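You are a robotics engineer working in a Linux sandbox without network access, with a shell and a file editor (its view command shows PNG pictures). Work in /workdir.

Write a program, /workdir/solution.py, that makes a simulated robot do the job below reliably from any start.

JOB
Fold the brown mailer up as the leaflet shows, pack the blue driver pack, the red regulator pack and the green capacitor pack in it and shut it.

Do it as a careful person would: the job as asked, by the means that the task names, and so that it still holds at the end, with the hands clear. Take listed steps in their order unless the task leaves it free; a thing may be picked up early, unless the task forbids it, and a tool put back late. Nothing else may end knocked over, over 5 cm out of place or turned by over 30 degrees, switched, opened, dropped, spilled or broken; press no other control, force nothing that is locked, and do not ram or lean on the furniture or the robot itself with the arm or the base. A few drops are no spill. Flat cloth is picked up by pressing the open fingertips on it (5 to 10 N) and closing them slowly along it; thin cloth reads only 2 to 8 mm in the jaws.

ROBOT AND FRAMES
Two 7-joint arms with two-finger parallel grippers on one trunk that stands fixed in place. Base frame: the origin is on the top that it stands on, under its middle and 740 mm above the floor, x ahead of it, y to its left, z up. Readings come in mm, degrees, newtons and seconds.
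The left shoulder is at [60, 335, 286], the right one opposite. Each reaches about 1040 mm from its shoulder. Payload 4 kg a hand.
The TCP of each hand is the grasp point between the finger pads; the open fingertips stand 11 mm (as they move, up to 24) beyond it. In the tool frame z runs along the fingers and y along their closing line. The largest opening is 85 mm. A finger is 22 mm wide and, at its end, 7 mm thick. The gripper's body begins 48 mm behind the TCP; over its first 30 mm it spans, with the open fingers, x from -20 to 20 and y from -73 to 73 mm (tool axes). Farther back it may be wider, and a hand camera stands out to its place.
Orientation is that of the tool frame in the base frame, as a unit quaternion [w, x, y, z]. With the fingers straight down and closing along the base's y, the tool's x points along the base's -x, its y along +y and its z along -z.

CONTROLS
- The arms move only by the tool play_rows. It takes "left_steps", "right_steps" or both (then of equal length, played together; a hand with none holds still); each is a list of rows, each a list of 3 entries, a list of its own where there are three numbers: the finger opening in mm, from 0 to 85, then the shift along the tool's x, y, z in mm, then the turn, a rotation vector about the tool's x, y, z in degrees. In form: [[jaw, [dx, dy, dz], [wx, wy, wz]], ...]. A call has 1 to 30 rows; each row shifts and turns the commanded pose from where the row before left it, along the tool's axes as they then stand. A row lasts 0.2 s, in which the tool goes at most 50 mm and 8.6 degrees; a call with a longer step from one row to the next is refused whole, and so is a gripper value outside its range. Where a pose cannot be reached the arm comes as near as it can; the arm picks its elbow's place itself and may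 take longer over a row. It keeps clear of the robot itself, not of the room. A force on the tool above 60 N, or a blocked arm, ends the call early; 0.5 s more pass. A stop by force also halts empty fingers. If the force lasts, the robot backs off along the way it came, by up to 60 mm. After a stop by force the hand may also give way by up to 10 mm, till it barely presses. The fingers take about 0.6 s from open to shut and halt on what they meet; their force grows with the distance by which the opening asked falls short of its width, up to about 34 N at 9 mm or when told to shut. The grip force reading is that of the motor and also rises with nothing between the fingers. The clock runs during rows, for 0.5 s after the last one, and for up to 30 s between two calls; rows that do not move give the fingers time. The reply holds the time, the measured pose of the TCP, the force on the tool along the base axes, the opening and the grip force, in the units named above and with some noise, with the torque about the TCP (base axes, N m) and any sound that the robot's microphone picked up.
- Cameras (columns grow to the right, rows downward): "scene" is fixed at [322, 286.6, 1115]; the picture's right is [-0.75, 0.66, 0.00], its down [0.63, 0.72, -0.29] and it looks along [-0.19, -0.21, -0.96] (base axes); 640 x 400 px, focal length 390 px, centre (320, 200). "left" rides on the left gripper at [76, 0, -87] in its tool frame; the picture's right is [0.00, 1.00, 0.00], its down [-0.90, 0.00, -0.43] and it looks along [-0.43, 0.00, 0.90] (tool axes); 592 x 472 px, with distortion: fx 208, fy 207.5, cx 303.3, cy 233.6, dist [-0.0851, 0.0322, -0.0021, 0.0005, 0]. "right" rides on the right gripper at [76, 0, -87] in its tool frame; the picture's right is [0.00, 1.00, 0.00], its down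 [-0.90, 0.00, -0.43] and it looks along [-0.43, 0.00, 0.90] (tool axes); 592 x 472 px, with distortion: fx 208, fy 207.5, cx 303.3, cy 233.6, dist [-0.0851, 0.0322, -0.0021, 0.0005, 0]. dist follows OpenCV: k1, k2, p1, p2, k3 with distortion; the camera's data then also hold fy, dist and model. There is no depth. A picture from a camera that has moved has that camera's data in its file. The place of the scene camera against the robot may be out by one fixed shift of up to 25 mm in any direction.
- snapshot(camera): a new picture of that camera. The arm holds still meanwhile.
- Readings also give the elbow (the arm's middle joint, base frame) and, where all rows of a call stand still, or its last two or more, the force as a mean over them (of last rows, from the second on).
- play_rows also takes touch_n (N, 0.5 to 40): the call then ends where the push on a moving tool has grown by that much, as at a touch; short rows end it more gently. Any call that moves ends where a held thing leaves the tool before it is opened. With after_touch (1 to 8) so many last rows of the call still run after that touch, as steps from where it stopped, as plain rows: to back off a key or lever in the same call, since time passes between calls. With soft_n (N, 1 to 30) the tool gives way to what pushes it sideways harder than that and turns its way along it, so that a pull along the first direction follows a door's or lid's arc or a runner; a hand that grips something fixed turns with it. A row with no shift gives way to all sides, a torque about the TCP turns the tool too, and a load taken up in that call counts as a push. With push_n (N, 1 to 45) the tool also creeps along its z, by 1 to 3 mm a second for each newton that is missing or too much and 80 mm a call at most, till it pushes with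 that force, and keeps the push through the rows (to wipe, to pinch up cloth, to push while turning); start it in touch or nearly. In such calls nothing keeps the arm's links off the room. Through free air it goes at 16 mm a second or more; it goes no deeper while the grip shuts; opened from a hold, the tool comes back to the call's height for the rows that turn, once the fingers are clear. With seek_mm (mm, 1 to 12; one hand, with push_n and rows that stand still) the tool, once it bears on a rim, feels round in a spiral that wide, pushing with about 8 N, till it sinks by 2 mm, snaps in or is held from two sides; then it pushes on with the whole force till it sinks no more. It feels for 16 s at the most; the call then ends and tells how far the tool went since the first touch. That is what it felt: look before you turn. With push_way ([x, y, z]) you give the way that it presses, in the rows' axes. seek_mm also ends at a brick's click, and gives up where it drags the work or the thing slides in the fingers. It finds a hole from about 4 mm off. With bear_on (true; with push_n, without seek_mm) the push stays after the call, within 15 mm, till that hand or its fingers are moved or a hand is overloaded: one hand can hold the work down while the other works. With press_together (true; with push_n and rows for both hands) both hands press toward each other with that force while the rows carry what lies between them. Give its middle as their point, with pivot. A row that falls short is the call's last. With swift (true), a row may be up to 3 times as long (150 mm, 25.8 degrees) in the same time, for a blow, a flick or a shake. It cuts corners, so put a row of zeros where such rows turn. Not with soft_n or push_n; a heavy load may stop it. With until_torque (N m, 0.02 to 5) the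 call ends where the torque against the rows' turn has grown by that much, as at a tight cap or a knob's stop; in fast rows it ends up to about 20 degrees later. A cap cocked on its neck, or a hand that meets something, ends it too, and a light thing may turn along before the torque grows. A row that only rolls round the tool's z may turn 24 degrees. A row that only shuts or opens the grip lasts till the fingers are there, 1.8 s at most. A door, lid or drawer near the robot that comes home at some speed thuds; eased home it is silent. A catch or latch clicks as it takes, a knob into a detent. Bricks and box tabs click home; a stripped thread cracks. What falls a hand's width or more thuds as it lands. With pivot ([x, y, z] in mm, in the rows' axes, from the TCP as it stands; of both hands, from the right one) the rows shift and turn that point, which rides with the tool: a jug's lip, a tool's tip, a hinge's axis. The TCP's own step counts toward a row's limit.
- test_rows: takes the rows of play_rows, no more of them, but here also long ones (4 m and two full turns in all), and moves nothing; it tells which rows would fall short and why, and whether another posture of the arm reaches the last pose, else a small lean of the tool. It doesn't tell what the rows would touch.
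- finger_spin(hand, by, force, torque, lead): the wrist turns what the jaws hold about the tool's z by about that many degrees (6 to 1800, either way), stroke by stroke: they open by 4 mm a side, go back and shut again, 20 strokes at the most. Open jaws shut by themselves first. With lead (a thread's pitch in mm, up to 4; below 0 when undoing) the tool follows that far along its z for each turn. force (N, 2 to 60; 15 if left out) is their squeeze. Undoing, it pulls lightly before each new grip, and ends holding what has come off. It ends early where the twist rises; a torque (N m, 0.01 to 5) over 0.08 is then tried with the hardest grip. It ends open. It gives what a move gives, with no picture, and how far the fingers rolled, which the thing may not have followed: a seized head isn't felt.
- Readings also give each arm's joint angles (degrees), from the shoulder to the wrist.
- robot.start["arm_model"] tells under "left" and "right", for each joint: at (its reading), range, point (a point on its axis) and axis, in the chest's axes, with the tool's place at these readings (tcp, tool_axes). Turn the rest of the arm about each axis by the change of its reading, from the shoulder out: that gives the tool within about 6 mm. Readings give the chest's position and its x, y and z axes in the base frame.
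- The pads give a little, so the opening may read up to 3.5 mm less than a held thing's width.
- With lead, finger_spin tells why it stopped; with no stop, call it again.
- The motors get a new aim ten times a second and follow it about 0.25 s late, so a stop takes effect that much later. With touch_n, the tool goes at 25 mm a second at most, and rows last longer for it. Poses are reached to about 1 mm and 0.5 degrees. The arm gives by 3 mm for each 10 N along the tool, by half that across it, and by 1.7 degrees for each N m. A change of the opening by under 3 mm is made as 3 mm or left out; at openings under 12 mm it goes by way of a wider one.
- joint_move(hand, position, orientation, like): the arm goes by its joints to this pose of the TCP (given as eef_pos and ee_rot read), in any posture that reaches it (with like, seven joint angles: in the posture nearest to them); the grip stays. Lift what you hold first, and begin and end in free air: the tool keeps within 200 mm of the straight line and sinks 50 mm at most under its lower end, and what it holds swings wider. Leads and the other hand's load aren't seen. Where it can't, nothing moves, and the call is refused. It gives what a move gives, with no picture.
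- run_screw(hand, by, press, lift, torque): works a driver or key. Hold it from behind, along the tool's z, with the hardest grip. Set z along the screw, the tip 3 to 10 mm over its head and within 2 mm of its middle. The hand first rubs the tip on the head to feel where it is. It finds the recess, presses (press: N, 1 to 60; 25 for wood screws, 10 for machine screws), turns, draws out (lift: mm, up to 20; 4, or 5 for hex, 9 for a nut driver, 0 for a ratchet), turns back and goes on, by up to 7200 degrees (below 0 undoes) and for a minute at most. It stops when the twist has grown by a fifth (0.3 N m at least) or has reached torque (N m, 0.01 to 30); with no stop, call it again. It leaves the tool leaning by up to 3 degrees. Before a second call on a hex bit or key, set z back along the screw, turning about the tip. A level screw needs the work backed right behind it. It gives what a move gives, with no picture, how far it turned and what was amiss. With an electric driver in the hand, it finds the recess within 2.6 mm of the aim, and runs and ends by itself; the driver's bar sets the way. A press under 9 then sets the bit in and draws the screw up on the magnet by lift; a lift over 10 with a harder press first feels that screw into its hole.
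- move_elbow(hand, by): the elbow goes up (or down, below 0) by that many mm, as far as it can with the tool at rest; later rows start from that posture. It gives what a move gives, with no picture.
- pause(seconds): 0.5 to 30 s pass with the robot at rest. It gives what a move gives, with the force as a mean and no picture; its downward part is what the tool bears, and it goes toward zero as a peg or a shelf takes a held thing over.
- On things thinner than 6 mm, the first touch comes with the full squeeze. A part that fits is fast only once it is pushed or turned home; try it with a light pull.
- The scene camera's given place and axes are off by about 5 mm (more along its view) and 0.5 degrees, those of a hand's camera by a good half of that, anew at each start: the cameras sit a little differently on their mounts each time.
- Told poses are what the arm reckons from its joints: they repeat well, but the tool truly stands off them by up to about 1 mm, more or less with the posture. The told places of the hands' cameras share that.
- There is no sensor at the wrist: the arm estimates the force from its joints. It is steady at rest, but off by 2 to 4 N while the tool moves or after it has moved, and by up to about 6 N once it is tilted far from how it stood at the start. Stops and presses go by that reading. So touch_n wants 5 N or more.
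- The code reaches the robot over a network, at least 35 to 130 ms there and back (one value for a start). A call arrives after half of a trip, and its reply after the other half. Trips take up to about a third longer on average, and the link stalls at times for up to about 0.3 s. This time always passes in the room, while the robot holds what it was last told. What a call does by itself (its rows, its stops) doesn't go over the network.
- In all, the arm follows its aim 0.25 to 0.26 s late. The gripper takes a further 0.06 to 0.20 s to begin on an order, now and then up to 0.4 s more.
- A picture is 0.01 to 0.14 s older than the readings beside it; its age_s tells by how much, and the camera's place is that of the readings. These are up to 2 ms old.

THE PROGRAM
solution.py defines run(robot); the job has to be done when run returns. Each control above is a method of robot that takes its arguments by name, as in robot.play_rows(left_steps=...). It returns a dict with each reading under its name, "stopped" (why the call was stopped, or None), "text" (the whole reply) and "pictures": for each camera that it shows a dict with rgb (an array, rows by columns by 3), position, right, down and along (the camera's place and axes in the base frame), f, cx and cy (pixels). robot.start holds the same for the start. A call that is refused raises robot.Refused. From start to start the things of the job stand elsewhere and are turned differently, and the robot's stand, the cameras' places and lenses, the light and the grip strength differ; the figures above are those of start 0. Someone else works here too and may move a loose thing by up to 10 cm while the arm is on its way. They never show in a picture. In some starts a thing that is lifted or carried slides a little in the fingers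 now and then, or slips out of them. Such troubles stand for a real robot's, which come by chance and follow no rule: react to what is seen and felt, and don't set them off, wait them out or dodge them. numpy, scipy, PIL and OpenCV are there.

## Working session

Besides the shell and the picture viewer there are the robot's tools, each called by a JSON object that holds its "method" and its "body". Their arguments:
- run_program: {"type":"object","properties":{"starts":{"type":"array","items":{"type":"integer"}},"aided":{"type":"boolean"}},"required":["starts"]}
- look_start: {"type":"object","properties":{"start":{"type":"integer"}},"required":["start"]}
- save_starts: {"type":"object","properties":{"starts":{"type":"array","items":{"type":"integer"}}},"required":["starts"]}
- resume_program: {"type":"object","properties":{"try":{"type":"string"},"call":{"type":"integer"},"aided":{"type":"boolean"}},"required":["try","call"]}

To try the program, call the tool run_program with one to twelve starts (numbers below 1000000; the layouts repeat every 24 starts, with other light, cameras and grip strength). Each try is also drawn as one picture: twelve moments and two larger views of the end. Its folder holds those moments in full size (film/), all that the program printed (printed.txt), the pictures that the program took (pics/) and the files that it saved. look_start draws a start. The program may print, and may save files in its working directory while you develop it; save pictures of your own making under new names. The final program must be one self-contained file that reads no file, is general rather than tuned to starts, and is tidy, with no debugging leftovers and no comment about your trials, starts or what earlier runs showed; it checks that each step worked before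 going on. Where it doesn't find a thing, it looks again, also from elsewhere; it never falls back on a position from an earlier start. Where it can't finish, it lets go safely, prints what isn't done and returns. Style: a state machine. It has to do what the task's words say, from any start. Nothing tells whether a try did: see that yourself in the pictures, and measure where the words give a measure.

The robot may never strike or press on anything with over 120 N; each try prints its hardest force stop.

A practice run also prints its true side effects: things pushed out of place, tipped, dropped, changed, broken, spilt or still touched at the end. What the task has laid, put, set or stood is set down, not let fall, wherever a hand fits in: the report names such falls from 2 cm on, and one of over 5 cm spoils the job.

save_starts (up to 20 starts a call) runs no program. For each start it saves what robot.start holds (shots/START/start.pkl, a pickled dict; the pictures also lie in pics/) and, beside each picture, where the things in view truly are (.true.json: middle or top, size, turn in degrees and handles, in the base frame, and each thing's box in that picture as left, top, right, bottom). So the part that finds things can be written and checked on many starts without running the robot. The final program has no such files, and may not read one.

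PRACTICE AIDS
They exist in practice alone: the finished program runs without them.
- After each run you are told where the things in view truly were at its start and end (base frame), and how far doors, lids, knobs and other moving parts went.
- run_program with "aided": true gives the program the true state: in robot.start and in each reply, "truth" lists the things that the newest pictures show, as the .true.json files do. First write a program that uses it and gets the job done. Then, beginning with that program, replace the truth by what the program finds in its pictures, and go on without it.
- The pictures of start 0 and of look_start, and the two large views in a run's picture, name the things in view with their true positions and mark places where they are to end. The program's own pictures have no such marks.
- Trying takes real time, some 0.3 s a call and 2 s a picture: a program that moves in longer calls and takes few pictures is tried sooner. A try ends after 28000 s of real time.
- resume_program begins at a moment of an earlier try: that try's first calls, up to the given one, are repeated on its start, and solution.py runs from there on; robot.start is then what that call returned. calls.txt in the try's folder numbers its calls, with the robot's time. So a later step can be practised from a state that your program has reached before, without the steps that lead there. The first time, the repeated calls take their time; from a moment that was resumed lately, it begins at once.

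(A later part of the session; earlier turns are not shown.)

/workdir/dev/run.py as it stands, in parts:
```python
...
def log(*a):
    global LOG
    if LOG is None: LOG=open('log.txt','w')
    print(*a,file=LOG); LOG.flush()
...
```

```bash
cd /workdir && cat dev/f_ops.py; cat dev/c_model.py
```

```text
# ---------------------------------------------------------------- hand paths, in the mailer's frame

CLEAR_HEIGHT = 330.0
SQUARE = 88.5
FRONT_CREASE, BACK_CREASE = vec(0, -HALF_WIDTH, CARD / 2), vec(0, HALF_WIDTH, CARD / 2)


class Way:
    """One way to do a step: the stages of the working hand's path, the other hand's holds and the angles that
    these set, the points that need the table under them, and the take of a pack that needs room."""

    def __init__(self, stages, holds=(), held=(), feet=(), take=None):
        self.stages, self.holds, self.held, self.feet, self.take = stages, holds, dict(held), feet, take
        self.work = [pose for stage in stages for pose in stage]


def way_up(pose):
    """Straight up till the hand is over the mailer, then on to the clear height, turning upright."""
    righted = Rotation.align_vectors([-EZ], [pose.axes[:, 2]])[0].as_matrix() @ pose.axes
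    return [pose.raised(200), Pose(pose.raised(CLEAR_HEIGHT).at, righted, pose.jaw)]


def from_above(path):
    return [*way_up(path[0])[::-1], *path, *way_up(path[-1])]


def corner_at(point, axes, corner=(0, 0), jaw=0.0, rows=1):
    """The pose that puts a point of the fingertips (x and y in the tool's frame) at `point`."""
    return Pose(np.asarray(point, float) - axes @ vec(*corner, tip_reach(jaw)), axes, jaw, rows)


class Crease:
    """A crease lying on the table, with the fingertip poses for raising the panel beyond it."""

    def __init__(self, point, out):
        self.point, self.out = vec(*point, 0), vec(*out, 0)

    def tip(self, far, high, tilt, rows=1):
        """Shut fingers leaning outward, their leading edge so far out from the crease and so high."""
        axes = lean(self.out, tilt) @ upright(self.out)
        return corner_at(self.point + far * self.out + high * EZ, axes, (-FINGER_HALF_WIDTH, 0), rows=rows)

    def behind(self, radius, angle, tilt, rows=1):
        """The leading edge on the outer face of the panel when that stands at `angle`."""
        return self.tip(radius * cos(angle) + CARD / 2 * sin(angle),
                        CARD / 2 + radius * sin(angle) - CARD / 2 * cos(angle), tilt, rows)


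def press(point, axes, depth, pull):
    """Comes down on the card with shut fingers, bears on it, and pulls against the push that it is to take."""
    path = [tip_at(point + lift * EZ, axes, toward=(-EZ,), rows=rows) for lift, rows in ((80, 1), (7, 1), (-depth, 3))]
    return [*path, path[-1].moved(pull, rows=3)]


def pinch(shut, jaw):
    return [shut.back(75, jaw), shut.moved(jaw=jaw), shut.moved(rows=4)]


def front_pinches(height, jaw):
    """The ways to take the standing front wall by its faces, each under (x, camera side, lean)."""
    choices = [(s * x, s * camera, s * tilt) for s in (1, -1)
               for x, camera, tilt in ((45, -1, 20), (45, 1, 20), (25, 1, 0), (25, -1, 30))]
    return {(x, camera, tilt): pinch(corner_at((x, -HALF_WIDTH, height), lean(EX, tilt) @ upright(camera * EX))
                                     .swung(EX, FRONT_CREASE, 90 - SQUARE), jaw)
            for x, camera, tilt in choices}


DEEP_PINCHES, SHALLOW_PINCHES = front_pinches(14, 45), front_pinches(52, 32)


def cages():
    """Pairs of paths that each slide a fingertip into a nook of the flat blank, so that the two carry it;
    the firmest come first."""
    nooks = {"wing": ((172, 138), (124, 132)), "flap": ((125, 275), (95, 246.5)), "ear": ((188, -94), (162, -68.5))}

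    def slide(name, side, camera, tilt):
        start, end = (vec(side * x, y, 0) for x, y in nooks[name])
        return [tip_at(point + z * EZ, lean(-side * EX, tilt) @ upright(camera * EX), toward=(-EZ,), rows=rows)
                for point, z, rows in ((start, 70, 1), (start, 7, 1), (start, -2, 2), (end, -2, 6))]

    slides = {key: slide(*key) for key in product(nooks, (1, -1), (1, -1), (0, 12))}
    pairs = [(a, b) for a in slides for b in slides if a[1] != b[1] and "wing" in (a[0], b[0]) and 0 in (a[3], b[3])]
    pairs.sort(key=lambda pair: (pair[0][0] != pair[1][0], pair[0][3] + pair[1][3]))
    return [(slides[a], slides[b]) for a, b in pairs]


CAGES = cages()


def pushing(angles, name, x, y, axes, top=None, rows=1):
    """Shut fingers against the outer face of a panel, the middle of their tips level with the panel's
    point (x, y). `top` is the y of a free edge that the fingers cross."""
    frame, shift = panel_frames(angles)[name]
    corners = tip_corners(axes, 0.0) @ frame
    middle = corners.mean(0)
    corners = corners - middle
    if top is not None:
        shaft = -axes[:, 2] @ frame
        corners = np.vstack([corners, corners + np.outer((top - y - corners[:, 1]) / shaft[1], shaft)])
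    return Pose(frame @ (vec(x, y, -corners[:, 2].max()) - middle) + shift, axes, 0.0, rows)


def front_wall_ways(angles, floor):
    """Lifts the wall's edge by friction, gets under it, and folds it so far over that it springs back upright."""
    ways = []
    for s in (1, -1):
        crease = Crease((-25 * s, -HALF_WIDTH), (0, -1))
        lift = [crease.tip(74, 25, 0), crease.tip(74, 8, 0), crease.tip(74, floor, 0, 2), crease.tip(74, floor, 0),
                crease.tip(58, floor, 0, 3), crease.tip(58, floor, 0, 4),
                *[crease.behind(58, a, 0) for a in (5, 12, 20, 28, 36, 45)], crease.behind(58, 45, 0, 12),
                crease.behind(80, 45, 0)]
        fold = [crease.tip(85, 20, 25), crease.tip(80, 9, 25), crease.tip(62, 9, 25)]
        fold += [crease.behind(52, a, tilt) for a, tilt in ((20, 25), (30, 30), (45, 35), (60, 35), (75, 35), (90, 35),
                                                            (105, 35), (120, 32), (135, 28), (147, 24), (159, 22))]
        leave = [fold[-1].kept(7.5), *[crease.behind(52, a, 30) for a in (135, 120, 105, 90, 70)], crease.tip(45, 70, 30)]
        stages = [(lift if angles["front"] < 15 else []) + fold + leave]
        for toward, tilt, camera in ((45, 15, 0), (45, 15, 90), (45, 15, 180), (0, 25, 0), (0, 25, 90), (0, 13, 90)):
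            axes = lean(vec(s * cos(toward), sin(toward), 0), tilt) @ upright((s * cos(camera), sin(camera)))
            ways.append(Way(stages, [press(vec(20 * s, 44, CARD), axes, 10, -8 * EY)], feet=[(20 * s, 42), (0, -30)]))
    return ways


def tipped(pose, side, degrees):
    """The pose of a hand that holds the mailer once that is tipped up at one side."""
    return pose.swung(EY, vec(-side * HALF_LENGTH, 0, 0), -degrees * side)


def back_wall_ways():
    """Tips the blank sideways to get under the flap, raises lid and wall together, then comes in
    low behind the wall and folds that over."""
    ways = []
    hold = press(vec(0, -10, CARD), lean(-EY, 17) @ upright(-EY), 11, 3 * EY)
    for side in (1, -1):
        crease = Crease((42 * side, HALF_WIDTH), (0, 1))
        under = [crease.tip(265, 50, 38), crease.tip(265, 15, 38), crease.tip(228, 15, 38)]
        fold = [crease.behind(*step) for step in ((224, 5, 38), (220, 15, 38), (218, 30, 40), (216, 45, 45), (216, 60, 45),
                                                  (216, 75, 45), (216, 90, 45), (216, 102, 45), (216, 102, 45, 12),
                                                  (216, 80, 50), (216, 60, 55), (200, 35, 55))]
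        low = [crease.behind(*step) for step in ((55, 55, 55), (55, 70, 55), (52, 85, 50), (52, 100, 45), (52, 115, 40),
                                                 (52, 128, 35), (52, 138, 30))]
        fold += [crease.tip(90, 48, 55), *low, low[-1].kept(7.5), *low[-2::-1], crease.tip(90, 40, 55), crease.tip(190, 60, 55)]
        for (x, _, _), grip in DEEP_PINCHES.items():
            if x * side > 0:
                ways.append(Way([under, fold], [grip, [tipped(grip[-1], side, 12)], hold], feet=[(0, -50), (0, 30)]))
    return ways


def ear_path(angles, wall, side):
    """Swings an ear round its crease from behind, far enough for it to spring back square."""
    if wall == "back":
        steps = ((0, 36, 40, 5), (30, 32, 40, 8), (60, 28, 38, 10), (90, 22, 35, 12), (120, 20, 30, 14),
                 (140, 20, 27, 15), (157, 20, 25, 15))
    else:
        steps = [(a, 38, 15, ahead) for a, ahead in ((-35, 5), (0, 5), (30, 3), (60, 0), (90, 0), (120, 0), (140, 0), (155, 0))]
    way, out, name = (1 if wall == "back" else -1), side * EX, (wall + " ear", side)
    sweep = [pushing({**angles, name: angle}, name, side * (EAR_CREASE + 38), way * (HALF_WIDTH + high),
                     lean(out, tilt) @ lean(-EY, ahead) @ upright(out), top=way * (HALF_WIDTH + 62))
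             for angle, high, tilt, ahead in steps]
    first, last = sweep[0].moved((0, 14 * way, 0)), sweep[-4].moved(15 * out)
    return [first.back(70), first, *sweep, sweep[-1].kept(4.5), *sweep[-2:-5:-1], last, last.back(70)]


def ear_ways(angles, side, walls):
    angles = {**angles, "front": SQUARE}
    stages = [ear_path(angles, wall, side) for wall in walls]
    return [Way([[path[0].moved((0, 0, 50)), *path] for path in stages], [grip])
            for (x, _, tilt), grip in DEEP_PINCHES.items() if x * side < 0 and tilt != 0]


def roll_pose(side, x, z, tilt, jaw, back=True, rows=1):
    """The tip of the finger nearer the middle at (x, z), by its back or by its pad."""
    axes = lean(side * EX, tilt) @ upright(-EY)
    inner = -np.sign(side * axes[0, 1])
    return corner_at((side * x, -8, z), axes, (0, inner * (jaw / 2 + FINGER_THICKNESS * back)), jaw, rows)


def roll_stages(angles, side):
    """Gets under the inner wall, carries it up and over, pinches it against the outer wall, and presses
    the tabs home. A side that is partly rolled already is taken up from where it stands."""
    under = [roll_pose(side, x, z, 40, 0) for x, z in ((265, 60), (262, 10), (222, 10))]
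    up = [roll_pose(side, 98 + r * cos(a), 1.5 + r * sin(a), tilt, jaw) for a, r, tilt, jaw in
          ((12, 122, 40, 0), (25, 120, 40, 0), (40, 119, 40, 0), (55, 118, 38, 30), (70, 117, 34, 60),
           (85, 116, 30, 60), (100, 114, 28, 60))]
    over = [roll_pose(side, 93 - 50 * sin(a), 68 + 50 * cos(a), tilt, jaw, rows=2) for a, tilt, jaw in
            ((40, 28, 60), (60, 28, 60), (80, 25, 58), (100, 20, 52))]
    down = [roll_pose(side, x, z, tilt, jaw, False, 3) for x, z, tilt, jaw in
            ((52, 45, 14, 50), (51, 31, 8, 51), (60, 18, 3, 41), (72, 11, 0, 28), (82, 10, 0, 18))]
    shut = corner_at((side * 94.5, -8, 10), upright(-EY), rows=5)
    seat = [shut.moved(jaw=15, rows=3), shut, shut.moved(jaw=6, rows=6), shut.moved((0, 0, -8), 6, 4),
            shut.moved((0, 0, -8), 6, 3), shut.moved((0, 0, -6), 15, 4)]
    home = [shut.moved(jaw=26, rows=2), shut.moved((0, 0, 74), 26)]
    home += [shut.moved((0, 14, z - 10), rows=rows) for z, rows in ((84, 4), (74, 1), (62, 4), (62, 4), (84, 2))]
    if angles["inner", side] == 90:
        return [[roll_pose(side, 58, z, 3, 52, False) for z in (120, 45)], down[2:], seat, home]
    if angles["outer", side] > 25:
        beside = [over[1].moved((side * x, 0, z), rows=rows) for x, z, rows in ((80, 70, 1), (80, -8, 1), (35, -8, 4))]
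        return [beside[:2], beside[2:] + over[1:] + down, seat, home]
    return [under, up + over + down, seat, home]


def side_ways(angles, side):
    """The first side is rolled with the back wall held square by its far ear, the second by the front wall."""
    stages, feet = roll_stages(angles, side), [(85 * side, 0), (-85 * side, 10)]
    if angles["inner", -side] == 90:
        return [Way(stages, [grip, [tipped(grip[-1], side, 8)]], feet=feet)
                for (x, _, tilt), grip in DEEP_PINCHES.items() if x * side < 0 and tilt != 0]
    ways = []
    for ahead in (20, 30):
        shut = corner_at((-side * EAR_CREASE, 28, 30), lean(-EY, ahead) @ upright(-EY))
        rise = [shut.swung(EX, BACK_CREASE, a - 90, 2) for a in np.linspace(angles["back"], SQUARE + 2, 5)]
        ways.append(Way(stages, [pinch(rise[0], 40) + rise[1:], [tipped(rise[-1], side, 8)]], {"back": 90.0}, feet))
    return ways


class Grasp:
    """A way to hold a pack across its width or by its ends, in the pack's frame and so far `off` its middle. The hand
    leans along the pads (tilt) and a little across them (cant); where it comes in askew, the shutting fingers turn
    the pack straight."""

    def __init__(self, name, camera, tilt, by_ends=False, cant=0, skew=0, off=0):
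        self.name, self.width = name, PACKS[name][0 if by_ends else 1]
        self.awkwardness = abs(tilt) + abs(cant) + abs(skew)
        axes = turn(EZ, 90 * by_ends) @ lean(EY, cant) @ lean(EX, tilt) @ upright(camera * EX)
        shut = tip_at(vec(0, 0, 3 if cant else 8), axes, self.width, toward=(-EZ,)).moved(jaw=0, rows=4)
        wide = min(85, self.width + 30 + abs(skew))
        self.take = Place(off, 0, skew).poses([shut.moved((0, 0, 70), wide), shut.moved(jaw=wide), shut])
        self.shut = shut.moved(off * EX, rows=4)

    def put(self, place, height):
        """Down from above and away again, with the pack's underside coming to rest at `height`."""
        down = place.poses([self.shut.moved((0, 0, height))])[0]
        return [down.moved((0, 0, 100 - height)), down, down.moved(jaw=self.width + 10, rows=4),
                down.moved((0, 0, 100 - height), self.width + 10)]


def grasps(name, tilts, **how):
    return [Grasp(name, camera, tilt, **how) for tilt in tilts for camera in (1, -1) if camera * tilt <= CAMERA_UNDER]


def grasp_kinds(name):
    """All grasps of a pack in groups, the surest first."""
    end = PACKS[name][0] / 2 - 15
    for offs in ((0,), (end, -end)):
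        yield [grasp for off in offs for grasp in grasps(name, ALL_TILTS, off=off)]
        if PACKS[name][0] < 80 and offs == (0,):
            yield grasps(name, ALL_TILTS, by_ends=True)
        yield [grasp for off, cant in product(offs, (14, -14)) for grasp in grasps(name, ALL_TILTS, cant=cant, off=off)]
        for tilts, skews in ((PACKING_TILTS, (20, -20)), (PACKING_TILTS, (38, -38)), (STEEP_TILTS, (20, -20, 38, -38))):
            yield [grasp for off, skew in product(offs, skews) for grasp in grasps(name, tilts, skew=skew, off=off)]


def tipping_paths(height):
    """Ways to take a standing pack by its top, turn it, and lean it over till it topples, in its own frame."""
    paths = []
    for spin, way, camera, tilt in product((0, 45, -45, 90, -90), (1, -1), (1, -1), (0, 25, -25)):
        shut = tip_at(vec(0, 0, height - 15), lean(EX, tilt) @ upright(camera * EX), 22, toward=(-EZ,)).moved(jaw=0, rows=4)
        over = [shut.swung(EX, vec(0, 11 * way, 0), -way * angle, 3) for angle in np.linspace(0, bearing(22, height) + 11, 4)]
        opened = over[-1].moved(jaw=33, rows=4)
        paths.append([shut.moved((0, 0, 70), 70), shut.moved(jaw=70), shut,
                      *Place(0, 0, spin).poses([*over, opened, opened.back(60, rows=8)])])
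    return paths


CAMERA_UNDER = 45
PACKING_TILTS, STEEP_TILTS = (0, 20, -20, 33, -33), (45, -45, 55, -55)
ALL_TILTS = (*PACKING_TILTS, 10, -10, *STEEP_TILTS)
BERTHS = {"red": (-33, 7, 90, CARD), "green": (28, 7, 90, CARD), "blue": (0, -8, 0, CARD + 22)}


def packing_ways(take):
    """Red and green lie across the box and blue along it on top of them; the hand keeps off the lid."""
    x, y, yaw, height = BERTHS[take.grasp.name]
    ways = []
    for berth in (Place(x, y, yaw), Place(x, y, yaw + 180)):
        path = take.grasp.put(berth, height)
        camera, _, fingers = path[0].axes.T
        if fingers[1] > -0.01 and (camera[1] < 0.1 or fingers[1] > 0.3):
            ways.append(Way([path], feet=[(x, y)], take=take))
    return ways


def with_panel(angles, name, path):
    """Poses given on the flat blank, carried along with one of its panels."""
    axes, shift = panel_frames(angles)[name]
    return [Pose(axes @ pose.at + shift, axes @ pose.axes, pose.jaw, pose.rows) for pose in path]


def edgewise(side, slope, camera):
    """Tool axes for straddling the flat blank from one side of its far end."""
    z, x = vec(-side * cos(slope), -sin(slope), 0), camera * vec(-side * sin(slope), cos(slope), 0)
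    return np.column_stack([x, np.cross(z, x), z])


def far_pinches(side):
    return [grip for (x, _, tilt), grip in SHALLOW_PINCHES.items() if x * side < 0 and tilt != 0]


def flap_ways(angles):
    """Takes the tuck flap by a corner and turns it round its crease."""
    ways = []
    for side, slope, camera in product((1, -1), (20, 45), (1, -1)):
        shut = corner_at((58 * side, 275, CARD / 2), edgewise(side, slope, camera))
        take = with_panel(angles, "flap", pinch(shut, 45))
        over, back = ([with_panel({**angles, "flap": a}, "flap", [shut])[0] for a in np.linspace(start, end, count)[1:]]
                      for start, end, count in ((angles["flap"], 116, 13), (116, 70, 6)))
        opened = back[-1].moved(jaw=35, rows=4)
        stages = [take, [*over, over[-1].kept(5), *back, opened, opened.back(75)]]
        ways += [Way(stages, [grip]) for grip in far_pinches(side)]
    return ways


def wing_ways(angles, side, fold):
    """One finger swings the wing round its crease, and squeezes it toward the other, which is behind the lid."""
    ways = []
    for slope, camera in product((30, 45), (1, -1)):
        axes = edgewise(side, slope, camera)

        def at(angle, jaw=None, rows=1, radius=44):
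            out, normal = vec(side * cos(angle), 0, sin(angle)), vec(-side * sin(angle), 0, cos(angle))
            point = vec(side * WING_CREASE, 180, CARD / 2) + radius * out - CARD / 2 * normal
            jaw = point[2] if jaw is None else jaw
            edge = np.sign(axes[2, 1]) * (jaw / 2 + FINGER_THICKNESS * (angle < 90))
            return corner_at(point, axes, (camera * FINGER_HALF_WIDTH, edge), jaw, rows)

        sweep = [at(a, 66, 2, radius) for a, radius in ((-20, 52), (0, 50), (20, 53), (40, 55), (60, 55), (80, 52), (100, 48))]
        sweep += [at(115, 52, 2, 46), at(130, 40, 2)]
        squeeze = [at(fold - 8, rows=2), at(fold, rows=2), at(fold, rows=33)]
        leave = [at(130, 40, 2), at(115, 50, 2), at(100, 60, 2), at(75, 60, 2)]
        path = with_panel(angles, "lid", [sweep[0].back(60), *sweep, *squeeze, *leave, leave[-1].back(60)])
        ways += [Way([path], [grip]) for grip in far_pinches(side)]
    return ways


def lid_pose(angles, camera, lid, tilt, jaw, short=44, rows=1):
    """One fingertip on the lid, so far short of the flap's crease, and the other ahead of it."""
    axes = lean(EY, tilt) @ upright(camera * EX)
    point = on_panel({**angles, "lid": lid}, "lid", 0, 241 - short, 0)
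    return corner_at(point, axes, (0, np.sign(axes[1, 1]) * jaw / 2), jaw, rows)


def wedge_pose(angles, camera, lid, flap):
    """One fingertip on the lid and one on the flap, which sets both their angles."""
    angles = {**angles, "lid": lid, "flap": flap}
    chord = on_panel(angles, "flap", 0, 241 + 36, 0) - on_panel(angles, "lid", 0, 241 - 44, 0)
    return lid_pose(angles, camera, lid, np.degrees(np.arctan2(chord[2], -chord[1])), np.linalg.norm(chord), rows=3)


def lid_ways(angles):
    """Brings the lid down with the flap held in behind the front wall, while the other hand bears on a side wall."""
    ways = []
    for side in (1, -1):
        camera = -side
        push = [lid_pose(angles, camera, lid, 27, 85, 17) for lid in np.linspace(min(angles["lid"] - 6, 20), 36, 5)]
        push.append(lid_pose(angles, camera, 36, 27, 85, rows=2))
        tuck = [wedge_pose(angles, camera, lid, flap) for lid, flap in
                ((37, 68), (41, 84), (45, 99), (49, 112), (53, 124), (59, 126), (65, 126))]
        shut = [lid_pose(angles, camera, lid, tilt, tuck[-1].jaw, rows=3)
                for lid, tilt in ((72, -14), (78, -7), (84, -2), (90, 0))]
        home = [corner_at((0, -30, z), upright(camera * EX), rows=5) for z in (105, 68)]
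        stages = [[push[0].back(60), *push], tuck, shut, home]
        for tilt in (24, 28):
            axes = lean(side * EX, tilt) @ upright(side * EX)
            hold = [corner_at((side * x, -8, z), axes, (-2, 0), 66, rows)
                    for x, z, rows in ((114, 130, 1), (99.5, 77, 1), (99.5, 58, 3))]
            ways.append(Way(stages, [hold], feet=[(side * 80, -8)]))
    return ways


# ---------------------------------------------------------------- the mailer
# Its frame: origin under the middle of the bottom, x along the length, y toward the lid.

CARD = 3.0
HALF_LENGTH, HALF_WIDTH, WALL = 98.0, 59.0, 67.0
EAR_CREASE, WING_CREASE = 95.0, 87.0
SIDE_PANELS = ("outer", "top", "inner")


def mirrored(half):
    return half + [(-x, y) for x, y in reversed(half)]


def mailer_panels():
    """name: (parent, point on the crease, way from the crease into the panel, flat outline)"""
    panels = {
        "bottom": (None, (0, 0), (0, 1), mirrored([(98, -59), (98, 59)])),
        "front": ("bottom", (0, -59), (0, -1),
                  mirrored([(4, -115), (9, -119), (12, -126), (95, -126), (95, -59)])),
        "back": ("bottom", (0, 59), (0, 1), mirrored([(95, 59), (95, 126)])),
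        "lid": ("back", (0, 126), (0, 1), mirrored([(87, 126), (87, 241)])),
        "flap": ("lid", (0, 241), (0, 1), mirrored([(83, 241), (83, 280), (80, 292), (72, 300), (60, 303)])),
    }
    for s in (1, -1):
        for name, parent, crease, outline in (
                ("front ear", "front", 95, [(95, -61), (150, -61), (150, -108.5), (124, -123), (95, -123)]),
                ("back ear", "back", 95, [(95, 61), (150, 61), (150, 108.5), (124, 123), (95, 123)]),
                ("outer", "bottom", 98, [(98, -60.5), (165, -60.5), (165, 60.5), (98, 60.5)]),
                ("top", ("outer", s), 165, [(165, -56), (172, -56), (172, 56), (165, 56)]),
                ("inner", ("top", s), 172, [(172, -56), (237, -54), (237, -42), (239, -42), (239, -20), (237, -20),
                                            (237, 20), (239, 20), (239, 42), (237, 42), (237, 54), (172, 56)]),
                ("wing", "lid", 87, [(87, 129), (102, 132), (116, 141), (132, 159), (145, 179), (145, 214), (87, 235)])):
            panels[name, s] = (parent, (s * crease, 0), (s, 0), [(s * x, y) for x, y in outline])
    return panels


PANELS = mailer_panels()


def panel_frames(angles, panels=PANELS):
    """For each panel the turn and shift that take it from the flat blank to where it stands."""
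    frames = {"bottom": (np.eye(3), np.zeros(3))}
    for name, (parent, point, way, _) in panels.items():
        if parent is not None:
            fold = cv2.Rodrigues(np.radians(angles.get(name, 0.0)) * vec(way[1], -way[0], 0))[0]
            pivot = vec(*point, CARD / 2)
            axes, shift = frames[parent]
            frames[name] = (axes @ fold, axes @ (pivot - fold @ pivot) + shift)
    return frames


def on_panel(angles, name, x, y, z=CARD / 2):
    axes, shift = panel_frames(angles)[name]
    return axes @ vec(x, y, z) + shift


def panel_points(outline, step):
    """Points along a panel's outline and over its face."""
    corners = np.array(outline, np.float32)
    points = [p for a, b in zip(corners, np.roll(corners, -1, 0))
              for p in np.linspace(a, b, int(np.linalg.norm(b - a) / step) + 1, endpoint=False)]
    xs, ys = (np.arange(low + step, high - step / 2, 1.5 * step) for low, high in zip(corners.min(0), corners.max(0)))
    points += [(x, y) for x in xs for y in ys if cv2.pointPolygonTest(corners, (float(x), float(y)), False) > 0]
    return np.column_stack([points, np.full(len(points), CARD / 2)])


PANEL_POINTS = {name: panel_points(panel[3], 30) for name, panel in PANELS.items()}


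def mailer_points(angles):
    frames = panel_frames(angles)
    return np.vstack([points @ frames[name][0].T + frames[name][1] for name, points in PANEL_POINTS.items()])


PACKS = {"red": vec(75, 46, 22), "green": vec(70, 36, 22), "blue": vec(100, 40, 22)}


def carton_panels(size):
    """A pack as a small folded carton; all its creases stand square."""
    x, y, high = (size - CARD) * (0.5, 0.5, 1)
    panels = {"bottom": (None, (0, 0), (0, 1), mirrored([(x, -y), (x, y)]))}
    for s in (1, -1):
        panels["side", s] = ("bottom", (0, s * y), (0, s), mirrored([(x, s * y), (x, s * (y + high))]))
        panels["end", s] = ("bottom", (s * x, 0), (s, 0), [(s * x, -y), (s * (x + high), -y), (s * (x + high), y), (s * x, y)])
    panels["top"] = (("side", 1), (0, y + high), (0, 1), mirrored([(x, y + high), (x, 3 * y + high)]))
    return panels
```

```bash
cd /workdir && grep -h "  packed" runs/0[5-7]*/log.txt 2>/dev/null | head -5; grep -h "  packed" runs/0[5-7]*/log.txt | wc -l; grep -n "packed" dev/run.py; python3 - <<'EOF'
import glob,re,numpy as np
D={}
for f in sorted(glob.glob('/workdir/runs/0[5-7]*/log.txt')):
    for l in open(f):
        if '  packed' in l:
            m=re.search(r'packed (\w+).*',l)
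            nums=re.findall(r'-?\d+\.?\d*',l.split('packed')[1])
            D.setdefault(m.group(1),[]).append([float(x) for x in nums])
for k,v in D.items():
    n=min(map(len,v)); v=np.array([x[:n] for x in v]); print(k,len(v),np.median(v,0),v.std(0).round(1)); print(np.sort(v[:,0]).round()); print(np.sort(v[:,1]).round())
EOF
sed -n 1,200p dev/a_geom.py
```

```text
   packed red True [-33.   4.  14.] y91 t 0
   packed green True [28.  9. 14.] y-89 t 0
   packed blue True [ 3. -8. 36.] y180 t 0
   packed red True [-31.   9.  14.] y-90 t 0
   packed green True [28. 11. 14.] y90 t 0
125
81:    def see_packed(s,name,V):
82:        spy=s.hands.robot; r=super().see_packed(name,V); t=spy.truth.get(PN[name])
83:        log('   packed',name,r,*([s.place.from_base(t['centre']),'y%.0f'%S.wrap(t['yaw']-s.place.yaw),'t',t.get('tilt')] if t else [])); return r
112:        job.packed=set(job.packed)
red 43 [-32.  10.  14. -89.   0.] [ 1.   2.   0.  89.8  0. ]
[-35. -34. -34. -33. -33. -33. -33. -33. -33. -33. -33. -33. -32. -32.
 -32. -32. -32. -32. -32. -32. -32. -32. -32. -32. -32. -31. -31. -31.
 -31. -31. -31. -31. -31. -31. -31. -31. -31. -31. -31. -31. -31. -31.
 -30.]
[ 4.  4.  5.  6.  7.  7.  8.  8.  8.  8.  8.  9.  9.  9.  9.  9.  9.  9.
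  9.  9.  9. 10. 10. 10. 10. 10. 10. 10. 10. 10. 10. 10. 10. 10. 11. 11.
 11. 11. 11. 11. 12. 13. 13.]
green 41 [27.  9. 14. 90.  0.] [ 1.4  2.1  0.  88.8  0. ]
[24. 24. 24. 25. 25. 25. 25. 25. 26. 26. 26. 26. 26. 26. 26. 26. 26. 27.
 27. 27. 27. 27. 27. 27. 27. 27. 27. 27. 27. 27. 28. 28. 28. 28. 28. 28.
 29. 29. 29. 29. 30.]
[ 2.  3.  5.  6.  6.  6.  7.  7.  7.  7.  7.  8.  8.  8.  8.  8.  8.  8.
  8.  9.  9.  9.  9.  9.  9.  9.  9. 10. 10. 10. 10. 10. 10. 10. 10. 11.
 11. 11. 11. 11. 12.]
blue 41 [ 0. -8. 36.  0.  0.] [110.3   8.4   2.5 109.6  13.9]
[ -6.  -5.  -3.  -3.  -2.  -2.  -2.  -2.  -2.  -2.  -2.  -1.  -1.  -1.
  -1.  -1.  -1.  -1.   0.   0.   0.   0.   0.   0.   0.   0.   1.   1.
   1.   1.   2.   2.   2.   2.   3.   3.   3.   3.   4.   4. 715.]
[-10. -10.  -9.  -9.  -9.  -9.  -9.  -9.  -9.  -9.  -9.  -9.  -8.  -8.
  -8.  -8.  -8.  -8.  -8.  -8.  -8.  -8.  -8.  -7.  -7.  -7.  -7.  -7.
  -7.  -7.  -7.  -7.  -7.  -7.  -7.  -6.  -6.  -6.  -6.  -5.  46.]
"""Folds the brown mailer, packs the three packs in it and shuts it.

A model of the card, with an angle for each crease, is fitted to the hand cameras' pictures before and after each
step. The steps' hand paths are given in the mailer's own frame; a planner picks the hand for each and slides the
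mailer to where both arms can do it. `Job`, at the end of the file, is the state machine. Units: mm, degrees, N, s.
"""

import re
from collections import Counter
from itertools import groupby, product

import cv2
import numpy as np
from scipy import ndimage, sparse
from scipy.sparse.csgraph import dijkstra
from scipy.spatial import cKDTree
from scipy.spatial.transform import Rotation

HANDS = ("left", "right")
OTHER = {"left": "right", "right": "left"}
SIDE = {"left": 1, "right": -1}
EX, EY, EZ = np.eye(3)


# ---------------------------------------------------------------- geometry

def vec(*values):
    return np.array(values, float)


def unit(v):
    return np.asarray(v, float) / np.linalg.norm(v)


def dot(a, b):
    return a[..., 0] * b[..., 0] + a[..., 1] * b[..., 1] + a[..., 2] * b[..., 2]


def turn(axis, degrees):
    return Rotation.from_rotvec(unit(axis) * np.radians(degrees)).as_matrix()


def cos(degrees):
    return np.cos(np.radians(degrees))


def sin(degrees):
    return np.sin(np.radians(degrees))


def wrap(degrees):
    return degrees - 360.0 * np.rint(degrees / 360.0)


def upright(camera_side):
    """Tool orientation with the fingers straight down and the camera on the given side."""
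    x = unit([camera_side[0], camera_side[1], 0.0])
    return np.column_stack([x, np.cross(-EZ, x), -EZ])


def lean(toward, degrees):
    """Rotation that tips the wrist of an upright hand toward a level direction."""
    return turn(np.cross(EZ, toward), degrees)


class Place:
    """A frame lying on the table: origin and turn about the vertical."""

    def __init__(self, x, y, yaw):
        self.x, self.y, self.yaw = float(x), float(y), float(yaw)
        self.origin = vec(x, y, 0)
        self.axes = turn(EZ, yaw)

    def to_base(self, points):
        return np.asarray(points, float) @ self.axes.T + self.origin

    def from_base(self, points):
        return (np.asarray(points, float) - self.origin) @ self.axes

    def poses(self, path):
        return [Pose(self.to_base(p.at), self.axes @ p.axes, p.jaw, p.rows) for p in path]

    def near(self, other, distance, degrees):
        return np.linalg.norm(self.origin - other.origin) < distance and abs(wrap(self.yaw - other.yaw)) < degrees


class Pose:
    """A waypoint of a hand: TCP, tool axes, opening, and the least number of rows to get there."""

    def __init__(self, at, axes, jaw, rows=1):
        self.at, self.axes, self.jaw, self.rows = np.asarray(at, float), axes, float(jaw), rows

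    def moved(self, shift=(0, 0, 0), jaw=None, rows=1):
        return Pose(self.at + np.asarray(shift, float), self.axes, self.jaw if jaw is None else jaw, rows)

    def back(self, distance, jaw=None, rows=1):
        return self.moved(-distance * self.axes[:, 2], jaw, rows)

    def raised(self, height):
        return self.moved((0, 0, max(0.0, height - self.at[2])))

    def swung(self, axis, centre, degrees, rows=1):
        spin = turn(axis, degrees)
        return Pose(centre + spin @ (self.at - centre), spin @ self.axes, self.jaw, rows)

    def kept(self, seconds):
        return self.moved(rows=round(5 * seconds))


FINGER_HALF_WIDTH = 11.0
FINGER_THICKNESS = 7.5


def tip_reach(jaw):
    """How far the fingertips stand beyond the TCP at this opening."""
    return np.sqrt(57.15 ** 2 - (jaw / 2 - 5.3) ** 2) - 32.9


def tip_corners(axes, jaw, finger=None):
    """Corners of the fingertips' ends from the TCP; `finger` is a direction that picks one of the two."""
    sides = (-1, 1) if finger is None else (np.sign(axes[:, 1] @ finger),)
    corners = [(sx * FINGER_HALF_WIDTH, sy * (jaw / 2 + t), tip_reach(jaw))
               for sx in (-1, 1) for sy in sides for t in (0, FINGER_THICKNESS)]
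    return np.array(corners) @ axes.T


def tip_at(point, axes, jaw=0.0, toward=(), finger=None, rows=1):
    """The pose that puts the middle of the fingertip at `point`, or, along each of the
    mutually square directions in `toward`, its foremost corner."""
    corners = tip_corners(axes, jaw, finger)
    offset = corners.mean(0)
    for direction in toward:
        offset = offset + direction * ((corners @ direction).max() - offset @ direction)
    return Pose(np.asarray(point, float) - offset, axes, jaw, rows)


def angle_between(a, b):
    return np.degrees(np.arccos(np.clip((np.sum(a.axes * b.axes) - 1) / 2, -1, 1)))


def between(a, b, share):
    spin = Rotation.from_matrix(a.axes.T @ b.axes).as_rotvec()
    return Pose(a.at + share * (b.at - a.at), a.axes @ Rotation.from_rotvec(share * spin).as_matrix(),
                a.jaw + share * (b.jaw - a.jaw))


def spread(start, path, step, swing):
    """The path cut into steps of at most `step` mm and `swing` degrees."""
    poses = []
    for goal in path:
        angle = angle_between(start, goal)
        count = int(max(goal.rows, np.ceil(np.linalg.norm(goal.at - start.at) / step), np.ceil(angle / swing)))
        for i in range(1, count + 1):
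            poses.append(between(start, goal, i / count).moved(jaw=goal.jaw))
        start = goal
    return poses
```

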